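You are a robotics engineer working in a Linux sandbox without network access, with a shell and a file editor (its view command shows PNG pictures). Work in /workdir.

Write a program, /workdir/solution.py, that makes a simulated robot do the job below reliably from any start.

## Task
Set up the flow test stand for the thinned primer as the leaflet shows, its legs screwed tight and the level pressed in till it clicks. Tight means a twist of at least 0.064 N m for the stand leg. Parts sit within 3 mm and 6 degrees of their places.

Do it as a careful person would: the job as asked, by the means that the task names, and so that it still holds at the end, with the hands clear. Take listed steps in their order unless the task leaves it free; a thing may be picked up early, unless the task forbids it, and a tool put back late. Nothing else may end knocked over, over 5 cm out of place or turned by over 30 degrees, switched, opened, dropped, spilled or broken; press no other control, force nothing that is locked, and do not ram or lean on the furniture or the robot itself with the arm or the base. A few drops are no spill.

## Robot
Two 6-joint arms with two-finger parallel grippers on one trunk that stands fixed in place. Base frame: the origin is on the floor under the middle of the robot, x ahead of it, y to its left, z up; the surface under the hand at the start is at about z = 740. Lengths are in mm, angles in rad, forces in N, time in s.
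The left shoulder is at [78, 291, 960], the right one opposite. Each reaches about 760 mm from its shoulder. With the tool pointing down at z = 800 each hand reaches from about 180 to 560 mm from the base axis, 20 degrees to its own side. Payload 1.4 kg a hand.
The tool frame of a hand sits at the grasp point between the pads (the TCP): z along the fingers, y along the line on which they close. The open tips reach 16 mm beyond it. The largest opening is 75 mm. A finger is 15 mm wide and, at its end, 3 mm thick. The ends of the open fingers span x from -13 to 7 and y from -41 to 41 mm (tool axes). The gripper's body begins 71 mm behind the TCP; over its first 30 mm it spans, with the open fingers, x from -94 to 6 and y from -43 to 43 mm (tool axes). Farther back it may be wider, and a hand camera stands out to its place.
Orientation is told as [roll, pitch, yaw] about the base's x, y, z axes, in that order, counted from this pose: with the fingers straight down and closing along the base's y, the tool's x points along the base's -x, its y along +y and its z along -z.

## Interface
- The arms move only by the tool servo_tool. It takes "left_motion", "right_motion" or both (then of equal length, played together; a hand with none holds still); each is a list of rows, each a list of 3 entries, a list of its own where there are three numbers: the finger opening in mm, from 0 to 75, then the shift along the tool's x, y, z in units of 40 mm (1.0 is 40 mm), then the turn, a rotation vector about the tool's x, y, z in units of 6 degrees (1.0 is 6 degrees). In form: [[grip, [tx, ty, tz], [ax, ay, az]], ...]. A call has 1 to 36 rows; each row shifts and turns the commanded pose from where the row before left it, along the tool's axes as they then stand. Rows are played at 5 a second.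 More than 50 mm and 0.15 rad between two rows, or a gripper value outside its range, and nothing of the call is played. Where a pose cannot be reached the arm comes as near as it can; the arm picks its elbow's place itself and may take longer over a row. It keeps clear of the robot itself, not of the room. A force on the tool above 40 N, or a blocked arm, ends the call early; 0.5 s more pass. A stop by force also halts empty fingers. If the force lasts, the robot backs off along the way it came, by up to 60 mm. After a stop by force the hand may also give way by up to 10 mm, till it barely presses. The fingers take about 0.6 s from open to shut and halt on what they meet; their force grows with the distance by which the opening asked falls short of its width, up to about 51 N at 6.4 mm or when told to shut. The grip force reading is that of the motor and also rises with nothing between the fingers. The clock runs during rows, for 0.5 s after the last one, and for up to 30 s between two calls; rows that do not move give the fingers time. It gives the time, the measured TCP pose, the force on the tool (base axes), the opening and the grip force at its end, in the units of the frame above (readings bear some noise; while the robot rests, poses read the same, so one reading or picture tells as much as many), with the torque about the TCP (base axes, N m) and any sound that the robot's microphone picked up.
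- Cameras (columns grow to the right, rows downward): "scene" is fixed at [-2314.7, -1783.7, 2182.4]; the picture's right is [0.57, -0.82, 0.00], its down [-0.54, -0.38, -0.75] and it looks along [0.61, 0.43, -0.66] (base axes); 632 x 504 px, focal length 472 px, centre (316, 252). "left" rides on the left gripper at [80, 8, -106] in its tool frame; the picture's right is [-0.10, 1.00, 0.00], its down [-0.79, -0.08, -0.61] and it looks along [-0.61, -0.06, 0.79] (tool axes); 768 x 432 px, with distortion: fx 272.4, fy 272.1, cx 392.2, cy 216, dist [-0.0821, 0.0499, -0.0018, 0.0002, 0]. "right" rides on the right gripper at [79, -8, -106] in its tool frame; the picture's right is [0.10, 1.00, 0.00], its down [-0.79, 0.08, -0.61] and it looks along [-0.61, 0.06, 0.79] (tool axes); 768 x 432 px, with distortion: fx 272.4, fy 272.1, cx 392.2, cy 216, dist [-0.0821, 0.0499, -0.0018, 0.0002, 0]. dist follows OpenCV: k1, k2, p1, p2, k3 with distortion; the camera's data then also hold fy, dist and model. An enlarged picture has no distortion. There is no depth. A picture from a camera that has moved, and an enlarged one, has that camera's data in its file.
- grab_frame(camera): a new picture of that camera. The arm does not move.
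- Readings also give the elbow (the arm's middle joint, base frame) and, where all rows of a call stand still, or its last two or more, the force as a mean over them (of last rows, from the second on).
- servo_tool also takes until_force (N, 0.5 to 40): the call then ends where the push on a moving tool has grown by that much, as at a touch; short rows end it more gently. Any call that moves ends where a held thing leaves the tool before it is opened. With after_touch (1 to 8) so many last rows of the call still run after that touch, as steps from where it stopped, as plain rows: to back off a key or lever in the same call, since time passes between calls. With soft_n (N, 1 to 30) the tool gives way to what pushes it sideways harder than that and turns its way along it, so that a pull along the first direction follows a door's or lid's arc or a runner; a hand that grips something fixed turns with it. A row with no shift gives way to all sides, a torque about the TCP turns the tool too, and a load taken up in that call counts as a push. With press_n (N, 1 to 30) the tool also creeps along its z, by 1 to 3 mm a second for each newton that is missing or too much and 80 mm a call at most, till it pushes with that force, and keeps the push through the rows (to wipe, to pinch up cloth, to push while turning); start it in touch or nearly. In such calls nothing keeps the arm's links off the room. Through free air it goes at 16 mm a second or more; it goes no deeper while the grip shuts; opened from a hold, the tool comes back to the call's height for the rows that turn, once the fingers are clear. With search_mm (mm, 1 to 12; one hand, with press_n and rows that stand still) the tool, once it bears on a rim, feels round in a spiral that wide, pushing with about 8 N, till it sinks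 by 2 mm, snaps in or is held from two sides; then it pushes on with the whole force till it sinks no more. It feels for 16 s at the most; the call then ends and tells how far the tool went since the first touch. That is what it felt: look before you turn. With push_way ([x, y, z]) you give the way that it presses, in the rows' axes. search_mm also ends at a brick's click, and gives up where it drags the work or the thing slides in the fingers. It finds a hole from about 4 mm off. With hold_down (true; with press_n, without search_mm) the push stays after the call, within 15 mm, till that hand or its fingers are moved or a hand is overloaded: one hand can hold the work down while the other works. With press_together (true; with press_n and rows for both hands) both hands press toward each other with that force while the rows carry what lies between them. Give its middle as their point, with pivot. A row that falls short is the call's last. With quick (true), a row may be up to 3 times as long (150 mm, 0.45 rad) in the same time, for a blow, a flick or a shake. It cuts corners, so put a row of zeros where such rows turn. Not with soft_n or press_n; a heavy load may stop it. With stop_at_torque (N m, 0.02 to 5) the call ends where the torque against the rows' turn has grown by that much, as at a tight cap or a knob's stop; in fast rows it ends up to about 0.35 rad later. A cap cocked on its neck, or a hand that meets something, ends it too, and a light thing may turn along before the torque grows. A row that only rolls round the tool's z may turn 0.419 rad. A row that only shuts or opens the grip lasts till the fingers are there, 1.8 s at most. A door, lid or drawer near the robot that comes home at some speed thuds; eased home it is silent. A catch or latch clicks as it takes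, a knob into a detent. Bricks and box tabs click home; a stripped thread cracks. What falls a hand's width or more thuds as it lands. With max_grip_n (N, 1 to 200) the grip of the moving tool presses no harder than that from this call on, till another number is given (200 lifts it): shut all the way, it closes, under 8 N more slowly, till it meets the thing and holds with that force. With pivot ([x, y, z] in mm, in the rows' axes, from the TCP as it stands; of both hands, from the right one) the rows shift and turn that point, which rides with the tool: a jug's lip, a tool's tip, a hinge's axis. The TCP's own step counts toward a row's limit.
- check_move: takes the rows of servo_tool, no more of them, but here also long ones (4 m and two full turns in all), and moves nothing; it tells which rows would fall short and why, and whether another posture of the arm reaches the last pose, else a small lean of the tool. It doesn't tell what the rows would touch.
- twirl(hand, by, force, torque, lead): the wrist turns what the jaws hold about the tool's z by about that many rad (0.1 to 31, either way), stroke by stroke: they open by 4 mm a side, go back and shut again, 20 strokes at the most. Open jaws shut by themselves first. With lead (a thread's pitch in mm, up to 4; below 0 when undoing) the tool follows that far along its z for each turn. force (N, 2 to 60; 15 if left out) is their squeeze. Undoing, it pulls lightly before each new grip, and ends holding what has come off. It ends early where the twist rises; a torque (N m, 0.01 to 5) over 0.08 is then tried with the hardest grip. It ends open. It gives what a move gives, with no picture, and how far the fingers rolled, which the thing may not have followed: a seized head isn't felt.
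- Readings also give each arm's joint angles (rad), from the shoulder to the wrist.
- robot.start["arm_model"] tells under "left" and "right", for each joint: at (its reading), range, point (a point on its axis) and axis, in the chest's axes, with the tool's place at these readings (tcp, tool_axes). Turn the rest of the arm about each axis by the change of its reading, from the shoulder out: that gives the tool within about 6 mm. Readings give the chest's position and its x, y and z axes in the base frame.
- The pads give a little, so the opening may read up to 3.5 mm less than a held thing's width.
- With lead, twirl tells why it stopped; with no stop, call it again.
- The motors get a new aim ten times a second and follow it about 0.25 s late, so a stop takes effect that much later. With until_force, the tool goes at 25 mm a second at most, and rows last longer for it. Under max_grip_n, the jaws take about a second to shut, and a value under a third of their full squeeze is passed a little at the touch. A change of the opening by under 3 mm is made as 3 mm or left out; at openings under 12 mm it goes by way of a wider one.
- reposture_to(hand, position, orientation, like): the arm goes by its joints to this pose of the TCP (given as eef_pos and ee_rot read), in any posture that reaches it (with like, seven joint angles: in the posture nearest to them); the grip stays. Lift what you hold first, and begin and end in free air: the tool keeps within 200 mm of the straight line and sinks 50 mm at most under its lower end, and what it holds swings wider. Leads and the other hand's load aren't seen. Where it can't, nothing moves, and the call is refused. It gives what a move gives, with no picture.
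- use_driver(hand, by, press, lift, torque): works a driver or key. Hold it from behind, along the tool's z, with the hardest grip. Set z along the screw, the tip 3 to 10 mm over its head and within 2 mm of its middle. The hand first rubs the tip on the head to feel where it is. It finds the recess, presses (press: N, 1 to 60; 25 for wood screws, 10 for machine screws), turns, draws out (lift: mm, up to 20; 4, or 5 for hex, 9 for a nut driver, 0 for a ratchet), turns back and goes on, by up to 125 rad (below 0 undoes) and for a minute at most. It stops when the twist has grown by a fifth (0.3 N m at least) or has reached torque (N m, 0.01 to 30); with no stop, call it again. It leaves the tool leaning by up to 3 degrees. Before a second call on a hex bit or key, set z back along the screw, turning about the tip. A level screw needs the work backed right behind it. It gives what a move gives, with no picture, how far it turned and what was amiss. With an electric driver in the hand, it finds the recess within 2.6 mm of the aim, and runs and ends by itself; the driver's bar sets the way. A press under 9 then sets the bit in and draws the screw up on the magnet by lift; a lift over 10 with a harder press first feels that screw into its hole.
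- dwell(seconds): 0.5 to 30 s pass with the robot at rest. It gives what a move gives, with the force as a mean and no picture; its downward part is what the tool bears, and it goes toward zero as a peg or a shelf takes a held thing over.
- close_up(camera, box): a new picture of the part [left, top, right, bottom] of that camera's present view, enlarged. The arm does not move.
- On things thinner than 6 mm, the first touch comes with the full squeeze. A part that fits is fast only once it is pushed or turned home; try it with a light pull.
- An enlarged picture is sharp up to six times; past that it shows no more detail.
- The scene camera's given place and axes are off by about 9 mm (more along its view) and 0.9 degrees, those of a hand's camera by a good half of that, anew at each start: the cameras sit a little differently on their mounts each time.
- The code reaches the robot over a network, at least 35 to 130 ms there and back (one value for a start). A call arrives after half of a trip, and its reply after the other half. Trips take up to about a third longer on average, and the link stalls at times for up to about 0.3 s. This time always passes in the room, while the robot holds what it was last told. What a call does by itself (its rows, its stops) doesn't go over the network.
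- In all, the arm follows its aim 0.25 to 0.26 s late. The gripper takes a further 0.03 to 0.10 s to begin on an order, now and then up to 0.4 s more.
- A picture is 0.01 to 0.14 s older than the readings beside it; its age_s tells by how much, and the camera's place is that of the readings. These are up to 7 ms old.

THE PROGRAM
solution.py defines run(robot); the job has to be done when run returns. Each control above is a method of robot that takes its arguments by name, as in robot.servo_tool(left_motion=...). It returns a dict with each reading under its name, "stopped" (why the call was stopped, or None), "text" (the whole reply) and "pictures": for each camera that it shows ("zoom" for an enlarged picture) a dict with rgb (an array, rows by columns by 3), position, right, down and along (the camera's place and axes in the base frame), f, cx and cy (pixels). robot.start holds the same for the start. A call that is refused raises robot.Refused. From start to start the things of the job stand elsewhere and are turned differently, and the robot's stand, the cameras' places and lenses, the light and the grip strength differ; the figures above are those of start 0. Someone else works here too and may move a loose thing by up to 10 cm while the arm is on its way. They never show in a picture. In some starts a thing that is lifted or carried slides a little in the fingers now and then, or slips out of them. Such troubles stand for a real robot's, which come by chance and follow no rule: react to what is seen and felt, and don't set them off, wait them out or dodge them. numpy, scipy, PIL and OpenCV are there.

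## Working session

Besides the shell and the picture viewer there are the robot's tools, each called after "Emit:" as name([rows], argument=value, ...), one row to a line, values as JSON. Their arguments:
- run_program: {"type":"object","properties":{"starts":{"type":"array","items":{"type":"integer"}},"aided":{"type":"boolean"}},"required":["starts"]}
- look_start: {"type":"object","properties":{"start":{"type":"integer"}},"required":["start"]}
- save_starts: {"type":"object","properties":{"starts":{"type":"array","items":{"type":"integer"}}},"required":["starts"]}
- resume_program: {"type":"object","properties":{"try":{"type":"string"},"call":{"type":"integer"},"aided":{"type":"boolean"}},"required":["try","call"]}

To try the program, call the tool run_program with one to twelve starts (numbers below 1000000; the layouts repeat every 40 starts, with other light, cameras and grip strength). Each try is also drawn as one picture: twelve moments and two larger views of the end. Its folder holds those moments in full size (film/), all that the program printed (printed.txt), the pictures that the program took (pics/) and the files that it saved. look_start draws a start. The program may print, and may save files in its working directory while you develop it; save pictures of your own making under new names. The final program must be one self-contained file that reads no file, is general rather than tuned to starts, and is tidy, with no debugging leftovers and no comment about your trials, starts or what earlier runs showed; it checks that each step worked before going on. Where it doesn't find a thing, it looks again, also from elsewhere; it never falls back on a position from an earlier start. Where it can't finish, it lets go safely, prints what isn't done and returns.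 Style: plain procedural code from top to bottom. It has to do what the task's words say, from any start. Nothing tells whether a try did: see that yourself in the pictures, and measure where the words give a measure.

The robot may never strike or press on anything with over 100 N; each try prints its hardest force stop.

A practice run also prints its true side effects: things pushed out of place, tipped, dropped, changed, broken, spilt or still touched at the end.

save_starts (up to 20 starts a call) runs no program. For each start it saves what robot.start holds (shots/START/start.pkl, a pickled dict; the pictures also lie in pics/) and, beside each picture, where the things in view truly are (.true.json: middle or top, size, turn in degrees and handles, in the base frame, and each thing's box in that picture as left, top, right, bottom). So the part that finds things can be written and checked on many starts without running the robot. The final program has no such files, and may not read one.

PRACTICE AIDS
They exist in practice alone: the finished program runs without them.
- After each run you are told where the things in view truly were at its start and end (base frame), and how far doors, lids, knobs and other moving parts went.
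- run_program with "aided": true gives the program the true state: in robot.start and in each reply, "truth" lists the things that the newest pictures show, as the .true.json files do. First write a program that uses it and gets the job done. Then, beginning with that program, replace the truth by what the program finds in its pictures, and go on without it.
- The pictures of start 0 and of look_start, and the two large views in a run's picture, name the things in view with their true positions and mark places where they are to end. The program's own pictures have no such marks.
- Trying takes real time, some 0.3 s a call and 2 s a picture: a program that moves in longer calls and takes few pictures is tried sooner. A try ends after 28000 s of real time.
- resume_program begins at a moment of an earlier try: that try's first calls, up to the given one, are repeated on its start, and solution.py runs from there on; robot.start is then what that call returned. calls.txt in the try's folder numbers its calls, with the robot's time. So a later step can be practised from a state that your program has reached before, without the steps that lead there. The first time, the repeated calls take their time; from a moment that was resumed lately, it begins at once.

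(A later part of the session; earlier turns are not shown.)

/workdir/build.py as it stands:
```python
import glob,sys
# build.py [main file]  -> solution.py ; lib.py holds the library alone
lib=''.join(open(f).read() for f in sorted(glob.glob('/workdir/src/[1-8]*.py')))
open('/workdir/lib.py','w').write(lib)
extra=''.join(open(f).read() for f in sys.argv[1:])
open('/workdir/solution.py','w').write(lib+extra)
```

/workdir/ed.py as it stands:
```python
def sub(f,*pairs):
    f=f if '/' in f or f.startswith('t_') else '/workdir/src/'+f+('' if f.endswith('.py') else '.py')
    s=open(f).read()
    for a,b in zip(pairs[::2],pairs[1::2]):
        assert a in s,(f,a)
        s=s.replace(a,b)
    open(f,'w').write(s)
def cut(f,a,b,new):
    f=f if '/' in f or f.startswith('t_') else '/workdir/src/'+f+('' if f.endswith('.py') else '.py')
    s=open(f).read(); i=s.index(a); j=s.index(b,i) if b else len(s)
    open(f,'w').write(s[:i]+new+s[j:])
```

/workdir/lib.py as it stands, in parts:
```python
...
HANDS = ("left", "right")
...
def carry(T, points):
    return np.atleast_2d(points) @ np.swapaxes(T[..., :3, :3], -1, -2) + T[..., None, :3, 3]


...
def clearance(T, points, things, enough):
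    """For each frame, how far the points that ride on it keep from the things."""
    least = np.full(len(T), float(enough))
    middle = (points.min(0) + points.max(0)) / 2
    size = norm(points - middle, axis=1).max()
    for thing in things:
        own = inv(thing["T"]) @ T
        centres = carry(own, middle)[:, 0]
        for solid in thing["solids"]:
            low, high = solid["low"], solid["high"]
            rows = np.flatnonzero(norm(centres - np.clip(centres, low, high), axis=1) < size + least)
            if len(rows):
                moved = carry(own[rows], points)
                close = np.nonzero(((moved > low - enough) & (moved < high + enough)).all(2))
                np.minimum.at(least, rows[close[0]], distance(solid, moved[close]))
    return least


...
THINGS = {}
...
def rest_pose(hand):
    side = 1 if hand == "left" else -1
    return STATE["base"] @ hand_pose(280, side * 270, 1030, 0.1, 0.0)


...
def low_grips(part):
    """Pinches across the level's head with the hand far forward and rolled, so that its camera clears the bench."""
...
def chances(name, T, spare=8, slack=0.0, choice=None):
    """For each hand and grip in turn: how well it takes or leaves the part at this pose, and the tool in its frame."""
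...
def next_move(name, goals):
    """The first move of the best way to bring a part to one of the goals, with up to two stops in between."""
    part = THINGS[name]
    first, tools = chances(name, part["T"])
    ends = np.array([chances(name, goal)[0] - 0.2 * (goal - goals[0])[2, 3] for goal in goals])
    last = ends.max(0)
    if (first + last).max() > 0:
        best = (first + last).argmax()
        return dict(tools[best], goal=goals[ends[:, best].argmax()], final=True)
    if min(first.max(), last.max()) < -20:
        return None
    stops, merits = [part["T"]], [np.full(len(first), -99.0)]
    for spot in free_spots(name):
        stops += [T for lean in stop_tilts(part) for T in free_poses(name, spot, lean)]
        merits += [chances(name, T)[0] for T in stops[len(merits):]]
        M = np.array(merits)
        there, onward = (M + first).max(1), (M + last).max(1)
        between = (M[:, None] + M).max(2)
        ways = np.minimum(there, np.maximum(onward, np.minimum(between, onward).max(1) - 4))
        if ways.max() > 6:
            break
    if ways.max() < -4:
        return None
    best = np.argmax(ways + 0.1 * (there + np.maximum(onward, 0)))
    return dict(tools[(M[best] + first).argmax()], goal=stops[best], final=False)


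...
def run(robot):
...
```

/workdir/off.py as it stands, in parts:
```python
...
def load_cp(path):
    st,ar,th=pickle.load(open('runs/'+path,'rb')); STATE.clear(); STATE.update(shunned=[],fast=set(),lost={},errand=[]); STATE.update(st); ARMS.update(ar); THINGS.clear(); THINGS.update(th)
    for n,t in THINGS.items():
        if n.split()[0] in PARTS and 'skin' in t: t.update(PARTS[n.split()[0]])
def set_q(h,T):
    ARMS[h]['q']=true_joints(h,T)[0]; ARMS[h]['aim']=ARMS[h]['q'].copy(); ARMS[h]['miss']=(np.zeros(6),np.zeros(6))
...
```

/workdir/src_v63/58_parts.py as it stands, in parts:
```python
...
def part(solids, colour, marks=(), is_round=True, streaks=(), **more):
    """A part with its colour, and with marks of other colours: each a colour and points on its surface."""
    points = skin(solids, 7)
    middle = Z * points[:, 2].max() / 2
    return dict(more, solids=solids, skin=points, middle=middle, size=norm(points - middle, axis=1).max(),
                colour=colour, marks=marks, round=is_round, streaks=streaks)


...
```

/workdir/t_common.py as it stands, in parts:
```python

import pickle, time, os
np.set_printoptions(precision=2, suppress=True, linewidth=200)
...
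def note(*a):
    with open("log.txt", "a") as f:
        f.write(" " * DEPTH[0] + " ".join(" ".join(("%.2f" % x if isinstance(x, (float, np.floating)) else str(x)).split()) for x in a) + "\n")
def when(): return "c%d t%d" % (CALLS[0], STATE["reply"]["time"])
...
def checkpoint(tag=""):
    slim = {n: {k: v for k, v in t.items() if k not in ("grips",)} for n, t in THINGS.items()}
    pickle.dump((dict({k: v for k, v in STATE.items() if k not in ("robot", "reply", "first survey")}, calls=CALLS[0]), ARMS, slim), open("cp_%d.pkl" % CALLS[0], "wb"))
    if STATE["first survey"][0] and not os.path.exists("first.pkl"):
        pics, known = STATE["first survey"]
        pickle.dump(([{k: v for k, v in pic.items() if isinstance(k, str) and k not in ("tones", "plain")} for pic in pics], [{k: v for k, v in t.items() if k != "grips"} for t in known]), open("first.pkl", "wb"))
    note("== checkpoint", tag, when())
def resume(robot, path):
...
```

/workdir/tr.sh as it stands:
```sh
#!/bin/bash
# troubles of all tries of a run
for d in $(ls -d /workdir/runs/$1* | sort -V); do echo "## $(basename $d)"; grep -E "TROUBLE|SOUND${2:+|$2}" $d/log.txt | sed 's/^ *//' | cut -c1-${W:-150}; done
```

Emit:
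run_program(starts=[100,101,102,103,104,105,106,107,108,109])

```text
start 100: the program ran to its end; ended at 1087 s after 619 calls; force stops 0; side effects: none; picture: runs/064_start100/film.png
truly, at the start (base frame, mm): catch beaker middle [466.0, 372.0, 770.0], turned -72.0 degrees; cup ring middle [540.0, 240.0, 763.0], turned -90.0 degrees; flow cup middle [315.0, -119.0, 773.0], turned -122.0 degrees; paint sieve middle [508.0, -282.0, 754.0], turned -105.0 degrees; stopwatch middle [409.0, -84.0, 749.0], turned -178.0 degrees; stand leg middle [380.0, 290.0, 808.0], turned -90.0 degrees; stand leg middle [380.0, 240.0, 808.0], turned -90.0 degrees; stand leg middle [380.0, 190.0, 808.0], turned -90.0 degrees; bubble level middle [393.0, 115.0, 750.0], turned -88.0 degrees; valve stem middle [375.0, -480.0, 773.0], turned -90.0 degrees; nozzle seal middle [375.0, -410.0, 757.0], turned -90.0 degrees; valve spring middle [375.0, -545.0, 764.0], turned -90.0 degrees; air cap middle [450.0, -405.0, 767.0], turned -90.0 degrees; air baffle middle [450.0, -475.0, 752.0], turned -90.0 degrees; paint nozzle middle [450.0, -545.0, 767.0], turned -90.0 degrees; air filter middle [535.0, -425.0, 767.0], turned -90.0 degrees
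truly, at the end (base frame, mm): catch beaker middle [530.0, 51.0, 782.0], turned -163.0 degrees; cup ring middle [531.0, 50.0, 868.0], turned -90.0 degrees; flow cup middle [531.0, 50.0, 853.0], turned -136.0 degrees; paint sieve middle [531.0, 50.0, 888.0], turned -60.0 degrees; stopwatch middle [535.0, -55.0, 761.0], turned -90.0 degrees; stand leg middle [507.0, 99.0, 814.0], turned -120.0 degrees; stand leg middle [507.0, 1.0, 814.0], turned -120.0 degrees; stand leg middle [584.0, 50.0, 814.0], turned -105.0 degrees; bubble level middle [483.0, 50.0, 875.0], turned -87.0 degrees; nozzle seal middle [375.0, -410.0, 757.0], turned -90.0 degrees; valve stem middle [375.0, -480.0, 773.0], turned -90.0 degrees; air cap middle [450.0, -405.0, 767.0], turned -90.0 degrees; air baffle middle [450.0, -475.0, 752.0], turned -90.0 degrees; valve spring middle [375.0, -545.0, 764.0], turned -90.0 degrees; air filter middle [535.0, -425.0, 767.0], turned -90.0 degrees; paint nozzle middle [450.0, -545.0, 767.0], turned -90.0 degrees

start 101: the program ran to its end; ended at 1402 s after 762 calls; force stops 0; side effects: none; picture: runs/064_start101/film.png
truly, at the start (base frame, mm): catch beaker middle [273.0, -15.0, 770.0], turned 108.0 degrees; cup ring middle [440.0, 190.0, 763.0], turned -90.0 degrees; flow cup middle [471.0, -339.0, 773.0], turned 102.0 degrees; paint sieve middle [360.0, -343.0, 754.0], turned -107.0 degrees; stopwatch middle [290.0, -101.0, 749.0], turned 141.0 degrees; stand leg middle [282.0, 232.0, 808.0], turned -91.0 degrees; stand leg middle [280.0, 190.0, 808.0], turned -90.0 degrees; stand leg middle [280.0, 140.0, 808.0], turned -90.0 degrees; bubble level middle [218.0, -106.0, 750.0], turned 167.0 degrees; air cap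 middle [350.0, -455.0, 767.0], turned -90.0 degrees; nozzle seal middle [275.0, -460.0, 757.0], turned -90.0 degrees; air filter middle [435.0, -475.0, 767.0], turned -90.0 degrees; valve stem middle [275.0, -530.0, 773.0], turned -90.0 degrees; air baffle middle [350.0, -525.0, 752.0], turned -90.0 degrees; leaflet middle [689.0, -113.0, 873.0], turned -90.0 degrees; filter cover middle [510.0, -500.0, 756.0], turned -90.0 degrees
truly, at the end (base frame, mm): catch beaker middle [430.0, -1.0, 782.0], turned 126.0 degrees; cup ring middle [431.0, 0.0, 868.0], turned -90.0 degrees; flow cup middle [431.0, 1.0, 853.0], turned 163.0 degrees; paint sieve middle [431.0, 0.0, 888.0], turned -44.0 degrees; stopwatch middle [435.0, -106.0, 761.0], turned -90.0 degrees; stand leg middle [407.0, -49.0, 814.0], turned -113.0 degrees; stand leg middle [407.0, 49.0, 814.0], turned 166.0 degrees; stand leg middle [484.0, 0.0, 814.0], turned -60.0 degrees; bubble level middle [383.0, 0.0, 875.0], turned 137.0 degrees; air cap middle [350.0, -455.0, 767.0], turned -90.0 degrees; nozzle seal middle [275.0, -460.0, 757.0], turned -90.0 degrees; air filter middle [435.0, -475.0, 767.0], turned -90.0 degrees; valve stem middle [275.0, -530.0, 773.0], turned -90.0 degrees; air baffle middle [350.0, -525.0, 752.0], turned -90.0 degrees; valve spring middle [275.0, -595.0, 764.0], turned -90.0 degrees; filter cover middle [510.0, -500.0, 756.0], turned -90.0 degrees

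start 102: the program ran to its end; ended at 1490 s after 761 calls; force stops 0; side effects: none; picture: runs/064_start102/film.png
truly, at the start (base frame, mm): catch beaker middle [303.0, -4.0, 770.0], turned 17.0 degrees; cup ring middle [440.0, 190.0, 763.0], turned -90.0 degrees; flow cup middle [406.0, -302.0, 773.0], turned -113.0 degrees; paint sieve middle [285.0, -353.0, 754.0], turned -153.0 degrees; stopwatch middle [243.0, -138.0, 749.0], turned -14.0 degrees; stand leg middle [280.0, 240.0, 808.0], turned -90.0 degrees; stand leg middle [280.0, 190.0, 808.0], turned -90.0 degrees; stand leg middle [280.0, 140.0, 808.0], turned -90.0 degrees; bubble level middle [308.0, -75.0, 750.0], turned 54.0 degrees; air cap middle [350.0, -455.0, 767.0], turned -90.0 degrees; nozzle seal middle [275.0, -460.0, 757.0], turned -90.0 degrees; air filter middle [435.0, -475.0, 767.0], turned -90.0 degrees; leaflet middle [695.0, -91.0, 873.0], turned -92.0 degrees; valve stem middle [275.0, -530.0, 773.0], turned -90.0 degrees; air baffle middle [350.0, -525.0, 752.0], turned -90.0 degrees
truly, at the end (base frame, mm): catch beaker middle [431.0, -1.0, 782.0], turned -58.0 degrees; cup ring middle [431.0, 0.0, 868.0], turned -90.0 degrees; flow cup middle [430.0, 0.0, 853.0], turned -68.0 degrees; paint sieve middle [430.0, 1.0, 888.0], turned 136.0 degrees; stopwatch middle [434.0, -104.0, 761.0], turned -90.0 degrees; stand leg middle [407.0, 49.0, 814.0], turned -90.0 degrees; stand leg middle [407.0, -49.0, 814.0], turned -119.0 degrees; stand leg middle [484.0, 0.0, 814.0], turned -59.0 degrees; bubble level middle [383.0, 0.0, 875.0], turned -6.0 degrees; air cap middle [350.0, -455.0, 767.0], turned -90.0 degrees; nozzle seal middle [275.0,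 -460.0, 757.0], turned -90.0 degrees; valve stem middle [275.0, -530.0, 773.0], turned -90.0 degrees; air filter middle [435.0, -475.0, 767.0], turned -90.0 degrees; air baffle middle [350.0, -525.0, 752.0], turned -90.0 degrees; valve spring middle [275.0, -595.0, 764.0], turned -90.0 degrees; filter cover middle [510.0, -500.0, 756.0], turned -90.0 degrees

start 103: the program ran to its end; ended at 1251 s after 771 calls; force stops 0; side effects: none; picture: runs/064_start103/film.png
truly, at the start (base frame, mm): catch beaker middle [400.0, 39.0, 770.0], turned -26.0 degrees; cup ring middle [590.0, 190.0, 763.0], turned -90.0 degrees; flow cup middle [647.0, -171.0, 773.0], turned 11.0 degrees; paint sieve middle [479.0, -186.0, 758.0], turned 179.0 degrees; stopwatch middle [472.0, -60.0, 749.0], turned -175.0 degrees; stand leg middle [430.0, 240.0, 808.0], turned -90.0 degrees; stand leg middle [430.0, 190.0, 808.0], turned -90.0 degrees; stand leg middle [430.0, 140.0, 808.0], turned -90.0 degrees; bubble level middle [483.0, -379.0, 750.0], turned 175.0 degrees; nozzle seal middle [425.0, -460.0, 757.0], turned -90.0 degrees; air cap middle [500.0, -455.0, 767.0], turned -90.0 degrees; valve stem middle [425.0, -530.0, 773.0], turned -90.0 degrees; air filter middle [585.0, -475.0, 767.0], turned -90.0 degrees; air baffle middle [500.0, -525.0, 752.0], turned -90.0 degrees
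truly, at the end (base frame, mm): catch beaker middle [581.0, 0.0, 782.0], turned -58.0 degrees; cup ring middle [581.0, 0.0, 868.0], turned -90.0 degrees; flow cup middle [580.0, 0.0, 853.0], turned 25.0 degrees; paint sieve middle [580.0, 0.0, 888.0], turned 164.0 degrees; stopwatch middle [585.0, -104.0, 761.0], turned -90.0 degrees; stand leg middle [557.0, 49.0, 814.0], turned -105.0 degrees; stand leg middle [557.0, -49.0, 814.0], turned -120.0 degrees; stand leg middle [634.0, 0.0, 814.0], turned -105.0 degrees; bubble level middle [533.0, 0.0, 875.0], turned -125.0 degrees; nozzle seal middle [425.0, -460.0, 757.0], turned -90.0 degrees; valve stem middle [425.0, -530.0, 773.0], turned -90.0 degrees; air cap middle [500.0, -455.0, 767.0], turned -90.0 degrees; air baffle middle [500.0, -525.0, 752.0], turned -90.0 degrees; valve spring middle [425.0, -595.0, 764.0], turned -90.0 degrees

start 104: the program ran to its end; ended at 1363 s after 734 calls; force stops 0; side effects: none; picture: runs/064_start104/film.png
truly, at the start (base frame, mm): catch beaker middle [359.0, 120.0, 770.0], turned -140.0 degrees; cup ring middle [490.0, 290.0, 763.0], turned -90.0 degrees; flow cup middle [420.0, -232.0, 766.0], turned -75.0 degrees; paint sieve middle [320.0, -218.0, 754.0], turned -47.0 degrees; stopwatch middle [306.0, -38.0, 749.0], turned 68.0 degrees; stand leg middle [330.0, 340.0, 808.0], turned -90.0 degrees; stand leg middle [330.0, 290.0, 808.0], turned -90.0 degrees; stand leg middle [330.0, 240.0, 808.0], turned -90.0 degrees; bubble level middle [297.0, 184.0, 750.0], turned -87.0 degrees; nozzle seal middle [325.0, -360.0, 757.0], turned -90.0 degrees; air cap middle [400.0, -355.0, 767.0], turned -90.0 degrees; leaflet middle [728.0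, 69.0, 873.0], turned -87.0 degrees; valve stem middle [325.0, -430.0, 773.0], turned -90.0 degrees; air filter middle [485.0, -375.0, 767.0], turned -90.0 degrees; air baffle middle [400.0, -425.0, 752.0], turned -90.0 degrees
truly, at the end (base frame, mm): catch beaker middle [480.0, 100.0, 782.0], turned -97.0 degrees; cup ring middle [481.0, 101.0, 868.0], turned -90.0 degrees; flow cup middle [481.0, 100.0, 853.0], turned 16.0 degrees; paint sieve middle [481.0, 100.0, 888.0], turned -43.0 degrees; stopwatch middle [485.0, -5.0, 761.0], turned -89.0 degrees; stand leg middle [457.0, 149.0, 814.0], turned -2.0 degrees; stand leg middle [457.0, 51.0, 814.0], turned -118.0 degrees; stand leg middle [534.0, 100.0, 814.0], turned -105.0 degrees; bubble level middle [433.0, 101.0, 875.0], turned -70.0 degrees; nozzle seal middle [325.0, -360.0, 757.0], turned -90.0 degrees; air cap middle [400.0, -355.0, 767.0], turned -90.0 degrees; valve stem middle [325.0, -430.0, 773.0], turned -90.0 degrees; air baffle middle [400.0, -425.0, 752.0], turned -90.0 degrees; air filter middle [485.0, -375.0, 767.0], turned -90.0 degrees; valve spring middle [325.0, -495.0, 764.0], turned -90.0 degrees; paint nozzle middle [400.0, -495.0, 767.0], turned -90.0 degrees

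start 105: the program ran to its end; ended at 1386 s after 824 calls; force stops 0; side effects: none; picture: runs/064_start105/film.png
truly, at the start (base frame, mm): catch beaker middle [437.0, -17.0, 770.0], turned 17.0 degrees; cup ring middle [590.0, 190.0, 763.0], turned -90.0 degrees; flow cup middle [497.0, -158.0, 773.0], turned 105.0 degrees; paint sieve middle [606.0, -352.0, 754.0], turned 86.0 degrees; stopwatch middle [417.0, -99.0, 749.0], turned -2.0 degrees; stand leg middle [430.0, 240.0, 808.0], turned -90.0 degrees; stand leg middle [430.0, 190.0, 808.0], turned -90.0 degrees; stand leg middle [430.0, 140.0, 808.0], turned -90.0 degrees; bubble level middle [413.0, -320.0, 750.0], turned 144.0 degrees; nozzle seal middle [425.0, -460.0, 757.0], turned -90.0 degrees; air cap middle [500.0, -455.0, 767.0], turned -90.0 degrees; valve stem middle [425.0, -530.0, 773.0], turned -90.0 degrees; air filter middle [585.0, -475.0, 767.0], turned -90.0 degrees; air baffle middle [500.0, -525.0, 752.0], turned -90.0 degrees; valve spring middle [425.0, -595.0, 764.0], turned -90.0 degrees; paint nozzle middle [500.0, -595.0, 767.0], turned -90.0 degrees
truly, at the end (base frame, mm): catch beaker middle [581.0, 1.0, 782.0], turned -13.0 degrees; cup ring middle [581.0, 0.0, 868.0], turned -90.0 degrees; flow cup middle [580.0, 0.0, 853.0], turned 120.0 degrees; paint sieve middle [580.0, 0.0, 888.0], turned 131.0 degrees; stopwatch middle [586.0, -105.0, 761.0], turned -90.0 degrees; stand leg middle [557.0, 49.0, 814.0], turned -105.0 degrees; stand leg middle [557.0, -49.0, 814.0], turned -106.0 degrees; stand leg middle [634.0, 0.0, 814.0], turned -105.0 degrees; bubble level middle [533.0, 0.0, 875.0], turned -170.0 degrees; nozzle seal middle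 [425.0, -460.0, 757.0], turned -90.0 degrees; air cap middle [500.0, -455.0, 767.0], turned -90.0 degrees; valve stem middle [425.0, -530.0, 773.0], turned -90.0 degrees; air baffle middle [500.0, -525.0, 752.0], turned -90.0 degrees; valve spring middle [425.0, -595.0, 764.0], turned -90.0 degrees

start 106: the program ran to its end; ended at 1244 s after 736 calls; force stops 0; side effects: none; picture: runs/064_start106/film.png
truly, at the start (base frame, mm): catch beaker middle [364.0, -16.0, 770.0], turned 44.0 degrees; cup ring middle [540.0, 190.0, 763.0], turned -90.0 degrees; flow cup middle [625.0, -355.0, 773.0], turned 173.0 degrees; paint sieve middle [334.0, -132.0, 754.0], turned -127.0 degrees; stopwatch middle [545.0, -373.0, 749.0], turned 83.0 degrees; stand leg middle [380.0, 240.0, 808.0], turned -90.0 degrees; stand leg middle [380.0, 190.0, 808.0], turned -90.0 degrees; stand leg middle [380.0, 140.0, 808.0], turned -90.0 degrees; bubble level middle [391.0, 69.0, 750.0], turned 132.0 degrees; nozzle seal middle [375.0, -460.0, 757.0], turned -90.0 degrees; air cap middle [450.0, -455.0, 767.0], turned -90.0 degrees; valve stem middle [375.0, -530.0, 773.0], turned -90.0 degrees; air filter middle [535.0, -475.0, 767.0], turned -90.0 degrees; air baffle middle [450.0, -525.0, 752.0], turned -90.0 degrees; valve spring middle [375.0, -595.0, 764.0], turned -90.0 degrees; filter cover middle [610.0, -500.0, 756.0], turned -90.0 degrees
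truly, at the end (base frame, mm): catch beaker middle [529.0, 1.0, 782.0], turned 59.0 degrees; cup ring middle [531.0, 0.0, 868.0], turned -90.0 degrees; flow cup middle [530.0, 0.0, 853.0], turned -126.0 degrees; paint sieve middle [531.0, 0.0, 888.0], turned -113.0 degrees; stopwatch middle [535.0, -105.0, 761.0], turned -90.0 degrees; stand leg middle [507.0, 49.0, 814.0], turned -104.0 degrees; stand leg middle [507.0, -49.0, 814.0], turned -120.0 degrees; stand leg middle [584.0, 0.0, 814.0], turned -106.0 degrees; bubble level middle [483.0, 0.0, 875.0], turned 131.0 degrees; nozzle seal middle [375.0, -460.0, 757.0], turned -90.0 degrees; air cap middle [450.0, -455.0, 767.0], turned -90.0 degrees; valve stem middle [375.0, -530.0, 773.0], turned -90.0 degrees; air baffle middle [450.0, -525.0, 752.0], turned -90.0 degrees; air filter middle [535.0, -475.0, 767.0], turned -90.0 degrees; valve spring middle [375.0, -595.0, 764.0], turned -90.0 degrees

start 107: the program ran to its end; ended at 1227 s after 690 calls; force stops 0; side effects: none; picture: runs/064_start107/film.png
truly, at the start (base frame, mm): catch beaker middle [375.0, -3.0, 770.0], turned 110.0 degrees; cup ring middle [490.0, 190.0, 763.0], turned -90.0 degrees; flow cup middle [623.0, -246.0, 766.0], turned 88.0 degrees; paint sieve middle [410.0, -240.0, 762.0], turned -90.0 degrees; stopwatch middle [313.0, -113.0, 749.0], turned -126.0 degrees; stand leg middle [330.0, 240.0, 808.0], turned -90.0 degrees; stand leg middle [330.0, 190.0, 808.0], turned -90.0 degrees; stand leg middle [330.0, 140.0, 808.0], turned -90.0 degrees; bubble level middle [288.0, 84.0, 750.0], turned 65.0 degrees; leaflet middle [727.0, 53.0, 873.0], turned -102.0 degrees
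truly, at the end (base frame, mm): catch beaker middle [479.0, 0.0, 782.0], turned 122.0 degrees; cup ring middle [481.0, 0.0, 868.0], turned -90.0 degrees; flow cup middle [480.0, 1.0, 853.0], turned 123.0 degrees; paint sieve middle [480.0, 0.0, 888.0], turned -51.0 degrees; stopwatch middle [485.0, -104.0, 761.0], turned -91.0 degrees; stand leg middle [457.0, 49.0, 814.0], turned -105.0 degrees; stand leg middle [457.0, -49.0, 814.0], turned -120.0 degrees; stand leg middle [534.0, 0.0, 814.0], turned -120.0 degrees; bubble level middle [433.0, 0.0, 875.0], turned 79.0 degrees; nozzle seal middle [325.0, -460.0, 757.0], turned -90.0 degrees; air cap middle [400.0, -455.0, 767.0], turned -90.0 degrees; valve stem middle [325.0, -530.0, 773.0], turned -90.0 degrees; air filter middle [485.0, -475.0, 767.0], turned -90.0 degrees; air baffle middle [400.0, -525.0, 752.0], turned -90.0 degrees; valve spring middle [325.0, -595.0, 764.0], turned -90.0 degrees; paint nozzle middle [400.0, -595.0, 767.0], turned -90.0 degrees

start 108: the program ran to its end; ended at 1239 s after 740 calls; force stops 0; side effects: none; picture: runs/064_start108/film.png
truly, at the start (base frame, mm): catch beaker middle [310.0, -43.0, 770.0], turned -22.0 degrees; cup ring middle [490.0, 190.0, 763.0], turned -90.0 degrees; flow cup middle [409.0, -341.0, 773.0], turned 60.0 degrees; paint sieve middle [387.0, -182.0, 758.0], turned 101.0 degrees; stopwatch middle [279.0, -334.0, 749.0], turned -165.0 degrees; stand leg middle [330.0, 240.0, 808.0], turned -90.0 degrees; stand leg middle [330.0, 190.0, 808.0], turned -90.0 degrees; stand leg middle [330.0, 140.0, 808.0], turned -90.0 degrees; bubble level middle [353.0, 57.0, 750.0], turned 58.0 degrees; nozzle seal middle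 [325.0, -460.0, 757.0], turned -90.0 degrees; air cap middle [400.0, -455.0, 767.0], turned -90.0 degrees; valve stem middle [325.0, -530.0, 773.0], turned -90.0 degrees; air filter middle [485.0, -475.0, 767.0], turned -90.0 degrees; air baffle middle [400.0, -525.0, 752.0], turned -90.0 degrees; valve spring middle [325.0, -595.0, 764.0], turned -90.0 degrees; paint nozzle middle [400.0, -595.0, 767.0], turned -90.0 degrees
truly, at the end (base frame, mm): catch beaker middle [481.0, 0.0, 782.0], turned -19.0 degrees; cup ring middle [481.0, 0.0, 868.0], turned -90.0 degrees; flow cup middle [481.0, 0.0, 853.0], turned 106.0 degrees; paint sieve middle [482.0, 1.0, 888.0], turned 87.0 degrees; stopwatch middle [485.0, -105.0, 761.0], turned -92.0 degrees; stand leg middle [457.0, 49.0, 814.0], turned -120.0 degrees; stand leg middle [457.0, -49.0, 814.0], turned -119.0 degrees; stand leg middle [534.0, 0.0, 814.0], turned -45.0 degrees; bubble level middle [433.0, 0.0, 875.0], turned 103.0 degrees; nozzle seal middle [325.0, -460.0, 757.0], turned -90.0 degrees; air cap middle [400.0, -455.0, 767.0], turned -90.0 degrees; valve stem middle [325.0, -530.0, 773.0], turned -90.0 degrees; air filter middle [485.0, -475.0, 767.0], turned -90.0 degrees; air baffle middle [400.0, -525.0, 752.0], turned -90.0 degrees; valve spring middle [325.0, -595.0, 764.0], turned -90.0 degrees; paint nozzle middle [400.0, -595.0, 767.0], turned -90.0 degrees

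start 109: the program did not end by itself; ended at 69 s after 32 calls; force stops 0; side effects: none; picture: runs/064_start109/film.png
truly, at the start (base frame, mm): catch beaker middle [430.0, 124.0, 770.0], turned 175.0 degrees; cup ring middle [590.0, 290.0, 763.0], turned -90.0 degrees; flow cup middle [477.0, -256.0, 773.0], turned -125.0 degrees; paint sieve middle [392.0, -58.0, 754.0], turned 117.0 degrees; stopwatch middle [419.0, 33.0, 749.0], turned 60.0 degrees; stand leg middle [430.0, 340.0, 808.0], turned -90.0 degrees; stand leg middle [430.0, 290.0, 808.0], turned -90.0 degrees; stand leg middle [430.0, 240.0, 808.0], turned -90.0 degrees; bubble level middle [685.0, -79.0, 750.0], turned -180.0 degrees; nozzle seal middle [425.0, -360.0, 757.0], turned -90.0 degrees; air cap middle [500.0, -355.0, 767.0], turned -90.0 degrees; valve stem middle [425.0, -430.0, 773.0], turned -90.0 degrees; air baffle middle [500.0, -425.0, 752.0], turned -90.0 degrees; air filter middle [585.0, -375.0, 767.0], turned -90.0 degrees
truly, at the end (base frame, mm): catch beaker middle [430.0, 124.0, 770.0], turned 175.0 degrees; cup ring middle [590.0, 290.0, 763.0], turned -90.0 degrees; flow cup middle [477.0, -256.0, 773.0], turned -125.0 degrees; paint sieve middle [392.0, -58.0, 754.0], turned 117.0 degrees; stopwatch middle [419.0, 33.0, 749.0], turned 60.0 degrees; stand leg middle [430.0, 340.0, 808.0], turned -90.0 degrees; stand leg middle [430.0, 290.0, 808.0], turned -90.0 degrees; stand leg middle [430.0, 240.0, 808.0], turned -90.0 degrees; bubble level middle [685.0, -79.0, 750.0], turned -180.0 degrees; nozzle seal middle [425.0, -360.0, 757.0], turned -90.0 degrees; valve stem middle [425.0, -430.0, 773.0], turned -90.0 degrees; air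 cap middle [500.0, -355.0, 767.0], turned -90.0 degrees; valve spring middle [425.0, -495.0, 764.0], turned -90.0 degrees; air baffle middle [500.0, -425.0, 752.0], turned -90.0 degrees; paint nozzle middle [500.0, -495.0, 767.0], turned -90.0 degrees; air filter middle [585.0, -375.0, 767.0], turned -90.0 degrees
```

```bash
cd /workdir; ls runs/064_start109; cat runs/064_start109/printed.txt | tail -30; cat runs/064_start109/log.txt; tail -5 runs/064_start109/calls.txt; ./tr.sh 064 "TROUBLE|reconsider|gone"
```

```text
calls.txt
cp_30.pkl
film
film.png
first.pkl
log.txt
o000.jpg
o001.jpg
pics
printed.txt
shown000.pkl
shown001.pkl
solution.py
find_bearings c0 t0
find_all c8 t7
 search leaflet (269.0 -20.9 -0.2 t3 h5) 2s
 search sieve (-187.8 -158.3 -0.3 t2 h72) 2s
 search stopwatch (-161.2 -67.2 0.6 t2 h150) 3s
 search ring (9.8 190.4 17.0 t1 h0) 2s
 search leg 1 (-150.2 140.4 4.6 t0 h-0) 1s
 search leg 2 (-150.9 190.0 5.1 t0 h-0) 1s
 search leg 3 (-150.6 239.9 5.3 t0 h0) 1s
 search beaker (-150.6 23.4 2.1 t1 h-0) 7s
 search cup (-101.9 -357.1 0.5 t1 h-0) 9s
 search level (105.1 -179.5 1.4 t2 h-0) 9s
placed: []
== checkpoint found c30 t33
 fetch level c30 t33
28 31.3 s close_up
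29 33.6 s servo_tool
30 33.7 s close_up
31 66.1 s servo_tool
32 68.5 s servo_tool
## 064_start100
SOUND snap snap c494
reconsider cup (3.4 1.5 81.3 t0 h-0) -> (2.0 -0.1 80.4 t1 h0) own 20.86 rival 21.01 6s
## 064_start101
TROUBLE in travel the left arm was stopped: stopped in row 10 (left hand): the held thing left the tool; the commanded pose is now the measured one c1
gone: leg 2
gone: leg 3
TROUBLE in take the right arm was stopped: stopped in row 5 (right hand): the held thing left the tool; the commanded pose is now the measured one c30
TROUBLE in inspect the stopwatch is not where it should be c429 t891 
gone: stopwatch
SOUND snap snap c642
## 064_start102
reconsider stopwatch (3.5 -104.7 14.5 t1 h0) -> (3.7 -104.6 12.9 t1 h0) own 22.79 rival 22.81 4s
SOUND snap snap c592
TROUBLE in take the right arm was stopped: stopped in row 8 (right hand): the held thing left the tool; the commanded pose is now the measured one c66
gone: sieve
## 064_start103
SOUND snap stops so far: 1 stopped in row 4 (left hand): the arm snap c630
TROUBLE in bear_down the left arm was stopped: stopped in row 4 (left hand): the arm was blocked (hand on something outside); the commanded pose is no
## 064_start104
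TROUBLE in put the left arm was stopped: stopped in row 1 (left hand): the held thing left the tool; the commanded pose is now the measured one c233 t
gone: leg 3
TROUBLE in take the left arm was stopped: stopped in row 7 (left hand): the held thing left the tool; the commanded pose is now the measured one c285 
gone: leg 3
TROUBLE in take the left arm was stopped: stopped in row 7 (left hand): the held thing left the tool; the commanded pose is now the measured one c540 
gone: level
SOUND snap snap c621
## 064_start105
TROUBLE in inspect the stopwatch is not where it should be c427 t786 
gone: stopwatch
reconsider stopwatch (2.0 -105.5 15.2 t1 h-0) -> (5.7 -104.7 12.5 t0 h-0) own 27.28 rival 27.50 4s
SOUND thud stopped in row 9 (left hand): the held thing left the thud c560
TROUBLE in travel the left arm was stopped: stopped in row 9 (left hand): the held thing left the tool; the commanded pose is now the measured one c56
gone: ring
SOUND snap snap c706
## 064_start106
reconsider stopwatch (2.7 -105.6 14.8 t2 h1) -> (4.6 -105.4 12.7 t0 h0) own 19.73 rival 19.73 3s
SOUND snap snap c586
TROUBLE in inspect the sieve is not where it should be c653 t1098 
gone: sieve
## 064_start107
TROUBLE in take the right hand does not get to its place c47 t99 
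reconsider cup (110.5 -245.4 21.8 t82 h-2) -> (110.2 -245.4 22.0 t82 h-2) own 28.47 rival 29.38 4s
TROUBLE in take the cup lies otherwise than it seemed c87 t172 
reconsider cup (110.8 -245.8 21.8 t82 h-1) -> (110.3 -245.3 22.0 t82 h-1) own 29.42 rival 30.11 3s
SOUND snap snap c581
## 064_start108
reconsider stopwatch (7.2 -105.0 16.1 t7 h-0) -> (7.4 -105.2 16.4 t8 h-0) own 27.54 rival 27.64 4s
TROUBLE in take the fingers missed the stopwatch c402 t762 
reconsider stopwatch (4.5 -104.8 14.5 t1 h-1) -> (4.6 -105.4 12.8 t0 h-1) own 27.95 rival 27.94 5s
SOUND snap snap c621
## 064_start109
```

```bash
cd /workdir; cat flip.py | head -30; cat off.py | head -30; free -m; dmesg 2>/dev/null | tail -5; ls runs | grep -E "start(29|69|109)$"
```

```text
from off import *
import glob
for run in ('060_start60','060_start63','060_start62'):
    f=sorted(glob.glob('runs/%s/cp_*'%run),key=lambda s:int(s.split('_')[-1][:-4]))[0]; load_cp(f[5:])
    for h in HANDS: set_q(h,rest_pose(h))
    for i,(n,place,*_) in enumerate(STEPS[:3]): THINGS[n]['T']=place
    p=THINGS['stopwatch']
    T0=p['T']
    for lean in (180,):
      for hd in (0,1.5,3,4.5):
        p['T']=resting(p,*T0[:2,3],hd,np.radians(lean)); out=[]; t=time.time()
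        for k in range(4):
            m=next_move('stopwatch',WATCH_DROPS)
            if m is None: out.append(None); break
            out.append((m['hand'][0],m['width'],'final' if m['final'] else int(np.degrees(tilt(m['goal'])))))
            if m['final']: break
            p['T']=m['goal']
        print(run,lean,hd,out,'%.0fs'%(time.time()-t))
import sys,pickle,time,glob,json,os
import lib; from lib import *
np.set_printoptions(precision=2,suppress=True,linewidth=220)
def load(s):
    d=pickle.load(open(glob.glob('runs/01[01]_start%d/log.pkl'%s)[0],'rb')); return d
class R: pass
def begin(d):
    R.start=d['start']; wake(R)
def at(l):
    read(l['reply'])
    for h in HANDS: ARMS[h]['aim']=l['aims'][h]
    return develop(l['hand'],l['shot'])
def overlay(pic,things,sc=1,col=(0,255,0),im=None,block=None,gamma=.7):
    a=cv2.resize((255*(pic['rgb']/255)**gamma).astype(np.uint8),None,fx=sc,fy=sc,interpolation=cv2.INTER_CUBIC) if im is None else im
    E=edges(things,pic,(list(THINGS.values())+in_the_way(pic)+things) if block is None else block,3.0)
    for u in project(pic,E[:,:3])[0]: cv2.circle(a,tuple(np.round(((u+.5)*sc-.5)*16).astype(int)),9,col,-1,cv2.LINE_AA,4)
    return a
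def save(ims,cols=2,name='v/a.png',flip=True):
    h=max(a.shape[0] for a in ims); w=max(a.shape[1] for a in ims)
    ims=[np.pad(a[::-1,::-1] if flip else a,((0,h-a.shape[0]),(0,w-a.shape[1]),(0,0))) for a in ims]
    while len(ims)%cols: ims.append(np.zeros_like(ims[0]))
    cv2.imwrite(name,np.vstack([np.hstack(ims[i:i+cols]) for i in range(0,len(ims),cols)])[:,:,::-1])
STARTS=list(range(20))+[44,48,54,57]
def survey(s,verbose=True):
    d=load(s); begin(d); L=d['log']; t=time.time(); out=[]
    for l in L[:2]:
        p=at(l); l0=ARMS[l['hand']]['lens'].copy(); out.append(find_lens(l['hand'],[p]))
    pics=[at(l) for l in L[2:4]]; ok=find_bench(pics); b0=inv(STATE['base'])[:3,3]; pics=[]
    for i,l in enumerate(L[2:]):
        p=at(l); out.append(locate([p],*((5,40) if i<2 else (3,8)))); pics.append(p)
               total        used        free      shared  buff/cache   available
Mem:            3984         390        2818          13        1033        3594
Swap:              0           0           0
045_start29
049_start29
051_start29
052_start29
055_start29
059_start69
060_start69
064_start109
```

```bash
cd /workdir; cat > m1.py <<'E'
from off import *
import resource
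load_cp('064_start109/cp_30.pkl')
for h in HANDS: set_q(h,rest_pose(h))
def mem(): return resource.getrusage(resource.RUSAGE_SELF).ru_maxrss/1024
print('mem',mem())
name='level'; part=THINGS[name]
for spare, slack, slanted in ((8, 0, False), (5, 1, False), (7, 1, True), (5, 2.5, False), (5, 2.5, True)):
    t=time.time()
    merits, tools = chances(name, part["T"], spare, slack, low_grips(part) if slanted else None)
    print(spare,slack,slanted,len(tools),merits.max(),'%.1fs'%(time.time()-t),mem(),flush=True)
E
python3 m1.py; sed -n 1,14p runs/055_start29/log.txt | cut -c1-150 | tail -4; grep -n "fetch\|take level" runs/055_start29/log.txt runs/060_start69/log.txt | head; cat runs/064_start109/calls.txt | head -40
```

```text
mem 105.859375
8 0 False 256 -98.0 0.1s 105.859375
5 1 False 256 -98.0 0.1s 105.859375
7 1 True 183708 2.405936964402443 23.5s 1538.015625
5 2.5 False 256 -98.0 0.1s 1538.015625
5 2.5 True 183708 3.227702068963627 25.7s 1573.328125
 search cup (-102.3 -356.6 0.2 t0 h-0) 3s
 search level (104.4 -178.8 0.7 t5 h0) 10s
placed: []
== checkpoint found c30 t34
runs/055_start29/log.txt:15: fetch level c30 t34
runs/055_start29/log.txt:16:  take level right 22 p44 h16 grip at [-5. -2. 25.] VIA c32 t69
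runs/055_start29/log.txt:23: fetch level c58 t127
runs/055_start29/log.txt:24:  take level right 22 p45 h15 grip at [-5. -1. 25.] VIA c60 t140
runs/055_start29/log.txt:84:  fetch stopwatch c458 t908
runs/055_start29/log.txt:85:  TROUBLE in fetch no hand can get at the stopwatch c458 t908 
runs/055_start29/log.txt:90:  fetch stopwatch c482 t963
runs/055_start29/log.txt:91:  TROUBLE in fetch no hand can get at the stopwatch c482 t963 
runs/055_start29/log.txt:96:  fetch stopwatch c506 t1015
runs/055_start29/log.txt:97:  TROUBLE in fetch no hand can get at the stopwatch c506 t1015 
1 2.2 s servo_tool
2 2.3 s close_up
3 3.9 s servo_tool
4 6.1 s servo_tool
5 6.1 s close_up
6 7.8 s servo_tool
7 7.8 s close_up
8 7.9 s close_up
9 9.9 s servo_tool
10 10.9 s servo_tool
11 11.9 s servo_tool
12 12.0 s close_up
13 13.1 s servo_tool
14 13.2 s close_up
15 15.5 s servo_tool
16 15.6 s close_up
17 17.9 s servo_tool
18 18.0 s close_up
19 20.5 s servo_tool
20 20.6 s close_up
21 23.1 s servo_tool
22 23.2 s close_up
23 26.0 s servo_tool
24 26.0 s close_up
25 28.8 s servo_tool
26 28.9 s close_up
27 31.2 s servo_tool
28 31.3 s close_up
29 33.6 s servo_tool
30 33.7 s close_up
31 66.1 s servo_tool
32 68.5 s servo_tool
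```

```bash
cd /workdir; python3 - <<'E'
from ed import *
sub('10_geometry','''            rows = np.flatnonzero(norm(centres - np.clip(centres, low, high), axis=1) < size + least)
            if len(rows):
                moved = carry(own[rows], points)
''','''            nearby = np.flatnonzero(norm(centres - np.clip(centres, low, high), axis=1) < size + least)
            for first in range(0, len(nearby), 300):
                rows = nearby[first:first + 300]
                moved = carry(own[rows], points)
''')
sub('55_planning','between = (M[:, None] + M).max(2)','between = np.array([(M + row).max(1) for row in M])')
sub('t_common.py','note("== checkpoint", tag, when())','note("== checkpoint", tag, when(), "mem %d" % (resource.getrusage(resource.RUSAGE_SELF).ru_maxrss / 1024))','import pickle, time, os','import pickle, time, os, resource')
E
python3 build.py t_common.py; python3 m1.py; cat > m2.py <<'E'
from off import *
import tracemalloc, cProfile, pstats
load_cp('064_start109/cp_30.pkl')
for h in HANDS: set_q(h,rest_pose(h))
part=THINGS['level']
cProfile.run('chances("level", part["T"], 7, 1, low_grips(part))','/tmp/p')
pstats.Stats('/tmp/p').sort_stats('cumtime').print_stats(14)
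E
python3 m2.py | cut -c1-130
```

```text
mem 105.859375
8 0 False 256 -98.0 0.1s 105.859375
5 1 False 256 -98.0 0.2s 105.859375
7 1 True 183708 2.405936964402443 19.9s 260.8046875
5 2.5 False 256 -98.0 0.1s 260.8046875
5 2.5 True 183708 3.227702068963627 19.9s 268.68359375
Mon Dec 28 12:22:16 2026    /tmp/p

         570608 function calls in 20.350 seconds

   Ordered by: cumulative time
   List reduced from 164 to 14 due to restriction <14>

   ncalls  tottime  percall  cumtime  percall filename:lineno(function)
        1    0.000    0.000   20.350   20.350 {built-in method builtins.exec}
        1    0.014    0.014   20.350   20.350 <string>:1(<module>)
        1    0.132    0.132   20.238   20.238 /workdir/lib.py:1008(chances)
        4    0.018    0.004   20.101    5.025 /workdir/lib.py:978(rate)
       10    0.012    0.001   19.120    1.912 /workdir/lib.py:849(elbow_room)
      100    5.294    0.053   18.941    0.189 /workdir/lib.py:224(clearance)
    21481    7.025    0.000    7.025    0.000 {method 'reduce' of 'numpy.ufunc' objects}
     5334    0.009    0.000    5.077    0.001 {method 'all' of 'numpy.ndarray' objects}
     7819    3.717    0.000    3.764    0.000 /workdir/lib.py:56(carry)
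     5334    0.692    0.000    1.767    0.000 /workdir/lib.py:169(distance)
       24    0.052    0.002    0.891    0.037 /workdir/lib.py:415(true_joints)
```

```bash
cd /workdir; for s in 101 105 108; do echo "## $s"; grep -n "stopwatch\|tuck\|TROUBLE" runs/064_start$s/log.txt | cut -c1-190 | tail -22; done; echo; grep -n "sieve" runs/064_start106/log.txt | cut -c1-170
```

```text
## 101
5: search stopwatch (-140.2 -100.6 0.6 t1 h-128) 2s
33:   TROUBLE in travel the left arm was stopped: stopped in row 10 (left hand): the held thing left the tool; the commanded pose is now the measured one c146 t293 
62:  TROUBLE in take the right arm was stopped: stopped in row 5 (right hand): the held thing left the tool; the commanded pose is now the measured one c308 t652 
79:== checkpoint stopwatch c424 t877
80:  take stopwatch right 60 p10 h141 grip at [-0. 11. 23.] final c425 t881
81:    poor fit stopwatch 0.03 (-134.3 -99.1 -0.2 t0 h-128) pic 28
82:   TROUBLE in inspect the stopwatch is not where it should be c429 t891 
86: gone: stopwatch
88: search stopwatch (-164.6 -140.0 0.8 t1 h-129) 10s
91:  take stopwatch left 44 p40 h-129 grip at [-23. 0. 23.] final c466 t964
92:   inspect stopwatch [0.62 0.6 ] (-165.4 -140.9 0.2 t0 h-129) moved [-0.6 -0.8 0.1 -0.1 0.1 -0. ] pic 33
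95:   held stopwatch 0.51 moved [-1.2 -0.2 0.5 0.1 0.8 0.3] (8.3 -105.1 52.0 t10 h0) pic 34
96:   held stopwatch 0.50 moved [ 0.3 -0. -0.5 -0. -1.2 0.1] (5.8 -105.4 32.4 t9 h-0) pic 35
99:   tuck True [ 1 -1] p35 h0 [ 1.8 1. -1.7 0.5 0.1 0. ] F [-4.1 5.2 4.4] M [ 0.01 -0.13 0.1 ] lean [ 2. 30. -15. -81. -28. -18.] gap 43.3 27N
100:   inspect stopwatch [0.6 0.61] (3.1 -106.1 14.0 t0 h0) moved [-2. -1. 2. -0.1 0.2 0.2] pic 36
101:== checkpoint stopwatch c513 t1035
## 105
5: search stopwatch (-163.1 -99.6 0.3 t2 h88) 3s
50:== checkpoint stopwatch c422 t776
51:  take stopwatch right 44 p20 h87 grip at [-3. 0. 24.] final c423 t780
52:    poor fit stopwatch 0.05 (-166.8 -96.9 0.2 t0 h88) pic 14
53:   TROUBLE in inspect the stopwatch is not where it should be c427 t786 
56: gone: stopwatch
58: search stopwatch (-207.4 -129.0 1.2 t1 h88) 7s
61:  take stopwatch right 44 p30 h87 grip at [-22. 0. 20.] final c460 t847
62:   inspect stopwatch [0.57 0.55] (-206.6 -128.1 0.0 t0 h88) moved [ 0.1 1.6 -0. -0.1 0. 0.2] pic 19
65:   held stopwatch 0.45 moved [ 1.3 -0.1 1.4 0.1 3.9 0.1] (3.9 -108.4 49.2 t12 h1) pic 20
66:   held stopwatch 0.51 moved [-0.5 0.1 0.4 -0. 0.2 0.1] (6.8 -106.9 30.7 t9 h-0) pic 21
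69:   tuck True [ 1 -1] p28 h0 [ 0.2 1.4 -1.4 -0.1 0.3 0.4] F [-3.3 -0.8 2.9] M [-0.05 0.01 0.04] lean [ -4. 24. 2. -26. -26. 5.] gap 43.5 21N
70:   inspect stopwatch [0.55 0.54] (2.0 -105.5 15.2 t1 h-0) moved [-3.1 -0.4 3.2 0.1 0.9 -0.2] pic 22
72:   reconsider stopwatch (2.0 -105.5 15.2 t1 h-0) -> (5.7 -104.7 12.5 t0 h-0) own 27.28 rival 27.50 4s
73:== checkpoint stopwatch c513 t923
91:   TROUBLE in travel the left arm was stopped: stopped in row 9 (left hand): the held thing left the tool; the commanded pose is now the measured one c561 t1011 
97:placed: ['leg 1', 'leg 2', 'leg 3', 'beaker', 'stopwatch']
## 108
5: search stopwatch (-201.0 -334.5 0.0 t1 h-75) 6s
50:== checkpoint stopwatch c326 t647
51:  take stopwatch right 44 p10 h-74 grip at [15. 0. 23.] final c327 t650
52:   inspect stopwatch [0.62 0.54] (-201.1 -334.5 0.0 t0 h-75) moved [-0.2 -0.2 0. -0. -0. 0.2] pic 14
55:   held stopwatch 0.57 moved [ 0.1 -0.3 0.1 -0.2 -0. -0.5] (4.4 -109.5 54.6 t9 h0) pic 15
56:   held stopwatch 0.58 moved [ 0. 0.1 0.1 -0.2 0.2 -0. ] (5.0 -107.2 30.1 t9 h-0) pic 16
59:   tuck True [-1 -1] p16 h0 [ 3.4 0.7 -0.7 0.2 -1. -0.4] F [1. 0.5 6.8] M [-0.15 -0.15 0. ] lean [ 1. 30. 23. 40. 14. -6.] gap 43.3 25N
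60:   inspect stopwatch [0.54 0.65] (7.2 -105.0 16.1 t7 h-0) moved [ 2.1 0.1 4.1 0.5 -6.8 -0.1] pic 17
62:   reconsider stopwatch (7.2 -105.0 16.1 t7 h-0) -> (7.4 -105.2 16.4 t8 h-0) own 27.54 rival 27.64 4s
63:== checkpoint stopwatch c385 t731
64:  take stopwatch right 44 p7 h0 grip at [17. 0. 22.] final c386 t738
65:   inspect stopwatch [0.63 0.43] (8.1 -104.5 14.4 t6 h-0) moved [ 0.7 0.7 -2. 0.5 1.2 0.1] pic 20
66:  TROUBLE in take the fingers missed the stopwatch c402 t762 
72:  take stopwatch right 60 p-11 h-90 grip at [ 0. -1. 23.] final c429 t808
73:   inspect stopwatch [0.63 0.53] (7.5 -106.0 15.0 t7 h-1) moved [ 0. -1.1 -0.3 -1.5 1. -0.7] pic 23
76:   held stopwatch 0.57 moved [ 0. -0.2 -0.2 -0.1 -0.2 -0.4] (1.3 -106.3 49.7 t8 h-0) pic 24
77:   held stopwatch 0.57 moved [ 1.2 0. -1.1 -0.2 1.1 -0.1] (4.2 -106.8 32.1 t10 h-0) pic 25
80:   tuck True [-1 -1] p-16 h-90 [ 0.9 0.6 -0.1 0.4 -1. 0. ] F [-1.9 -0.4 6.8] M [-0.15 -0.21 0. ] lean [ -2. 40. 20. 39. -33. 8.] gap 59.4 26N
81:   inspect stopwatch [0.53 0.54] (4.5 -104.8 14.5 t1 h-1) moved [-0.6 0.3 2.5 -0.5 -0.4 -1.4] pic 26
83:   reconsider stopwatch (4.5 -104.8 14.5 t1 h-1) -> (4.6 -105.4 12.8 t0 h-1) own 27.95 rival 27.94 5s
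84:== checkpoint stopwatch c487 t888

4: search sieve (-195.3 -132.0 -0.0 t0 h144) 2s
129:== checkpoint sieve c648 t1088
130:  take sieve right 58 p39 h54 grip at [ 0. 6. 33.] final c649 t1093
131:    poor fit sieve 0.01 (-196.0 -130.9 -0.1 t0 h144) pic 43
132:   TROUBLE in inspect the sieve is not where it should be c653 t1098 
135: gone: sieve
137: search sieve (-145.8 -78.9 0.2 t0 h0) 11s
140:  take sieve left 58 p50 h-59 grip at [-4. 6. 32.] final c686 t1165
141:   inspect sieve [0.75 0.75] (-146.4 -79.3 0.0 t0 h0) moved [-0.2 -0.4 0. -0.1 0. -0. ] pic 48
145:   held sieve 0.65 moved [-0.3 -0.1 0. 0. -0. -0.1] (0.4 1.3 174.1 t0 h15) pic 49
146:   held sieve 0.64 moved [ 0.2 0.1 -0.4 -0. 0. 0. ] (-0.3 0.5 149.2 t0 h15) pic 50
148:   inspect sieve [0.75 0.69] (0.7 -0.4 134.0 t0 h0) moved [ 0.7 -0.4 0. -0. -0.1 -0. ] pic 51
149:== checkpoint sieve c721 t1211
```

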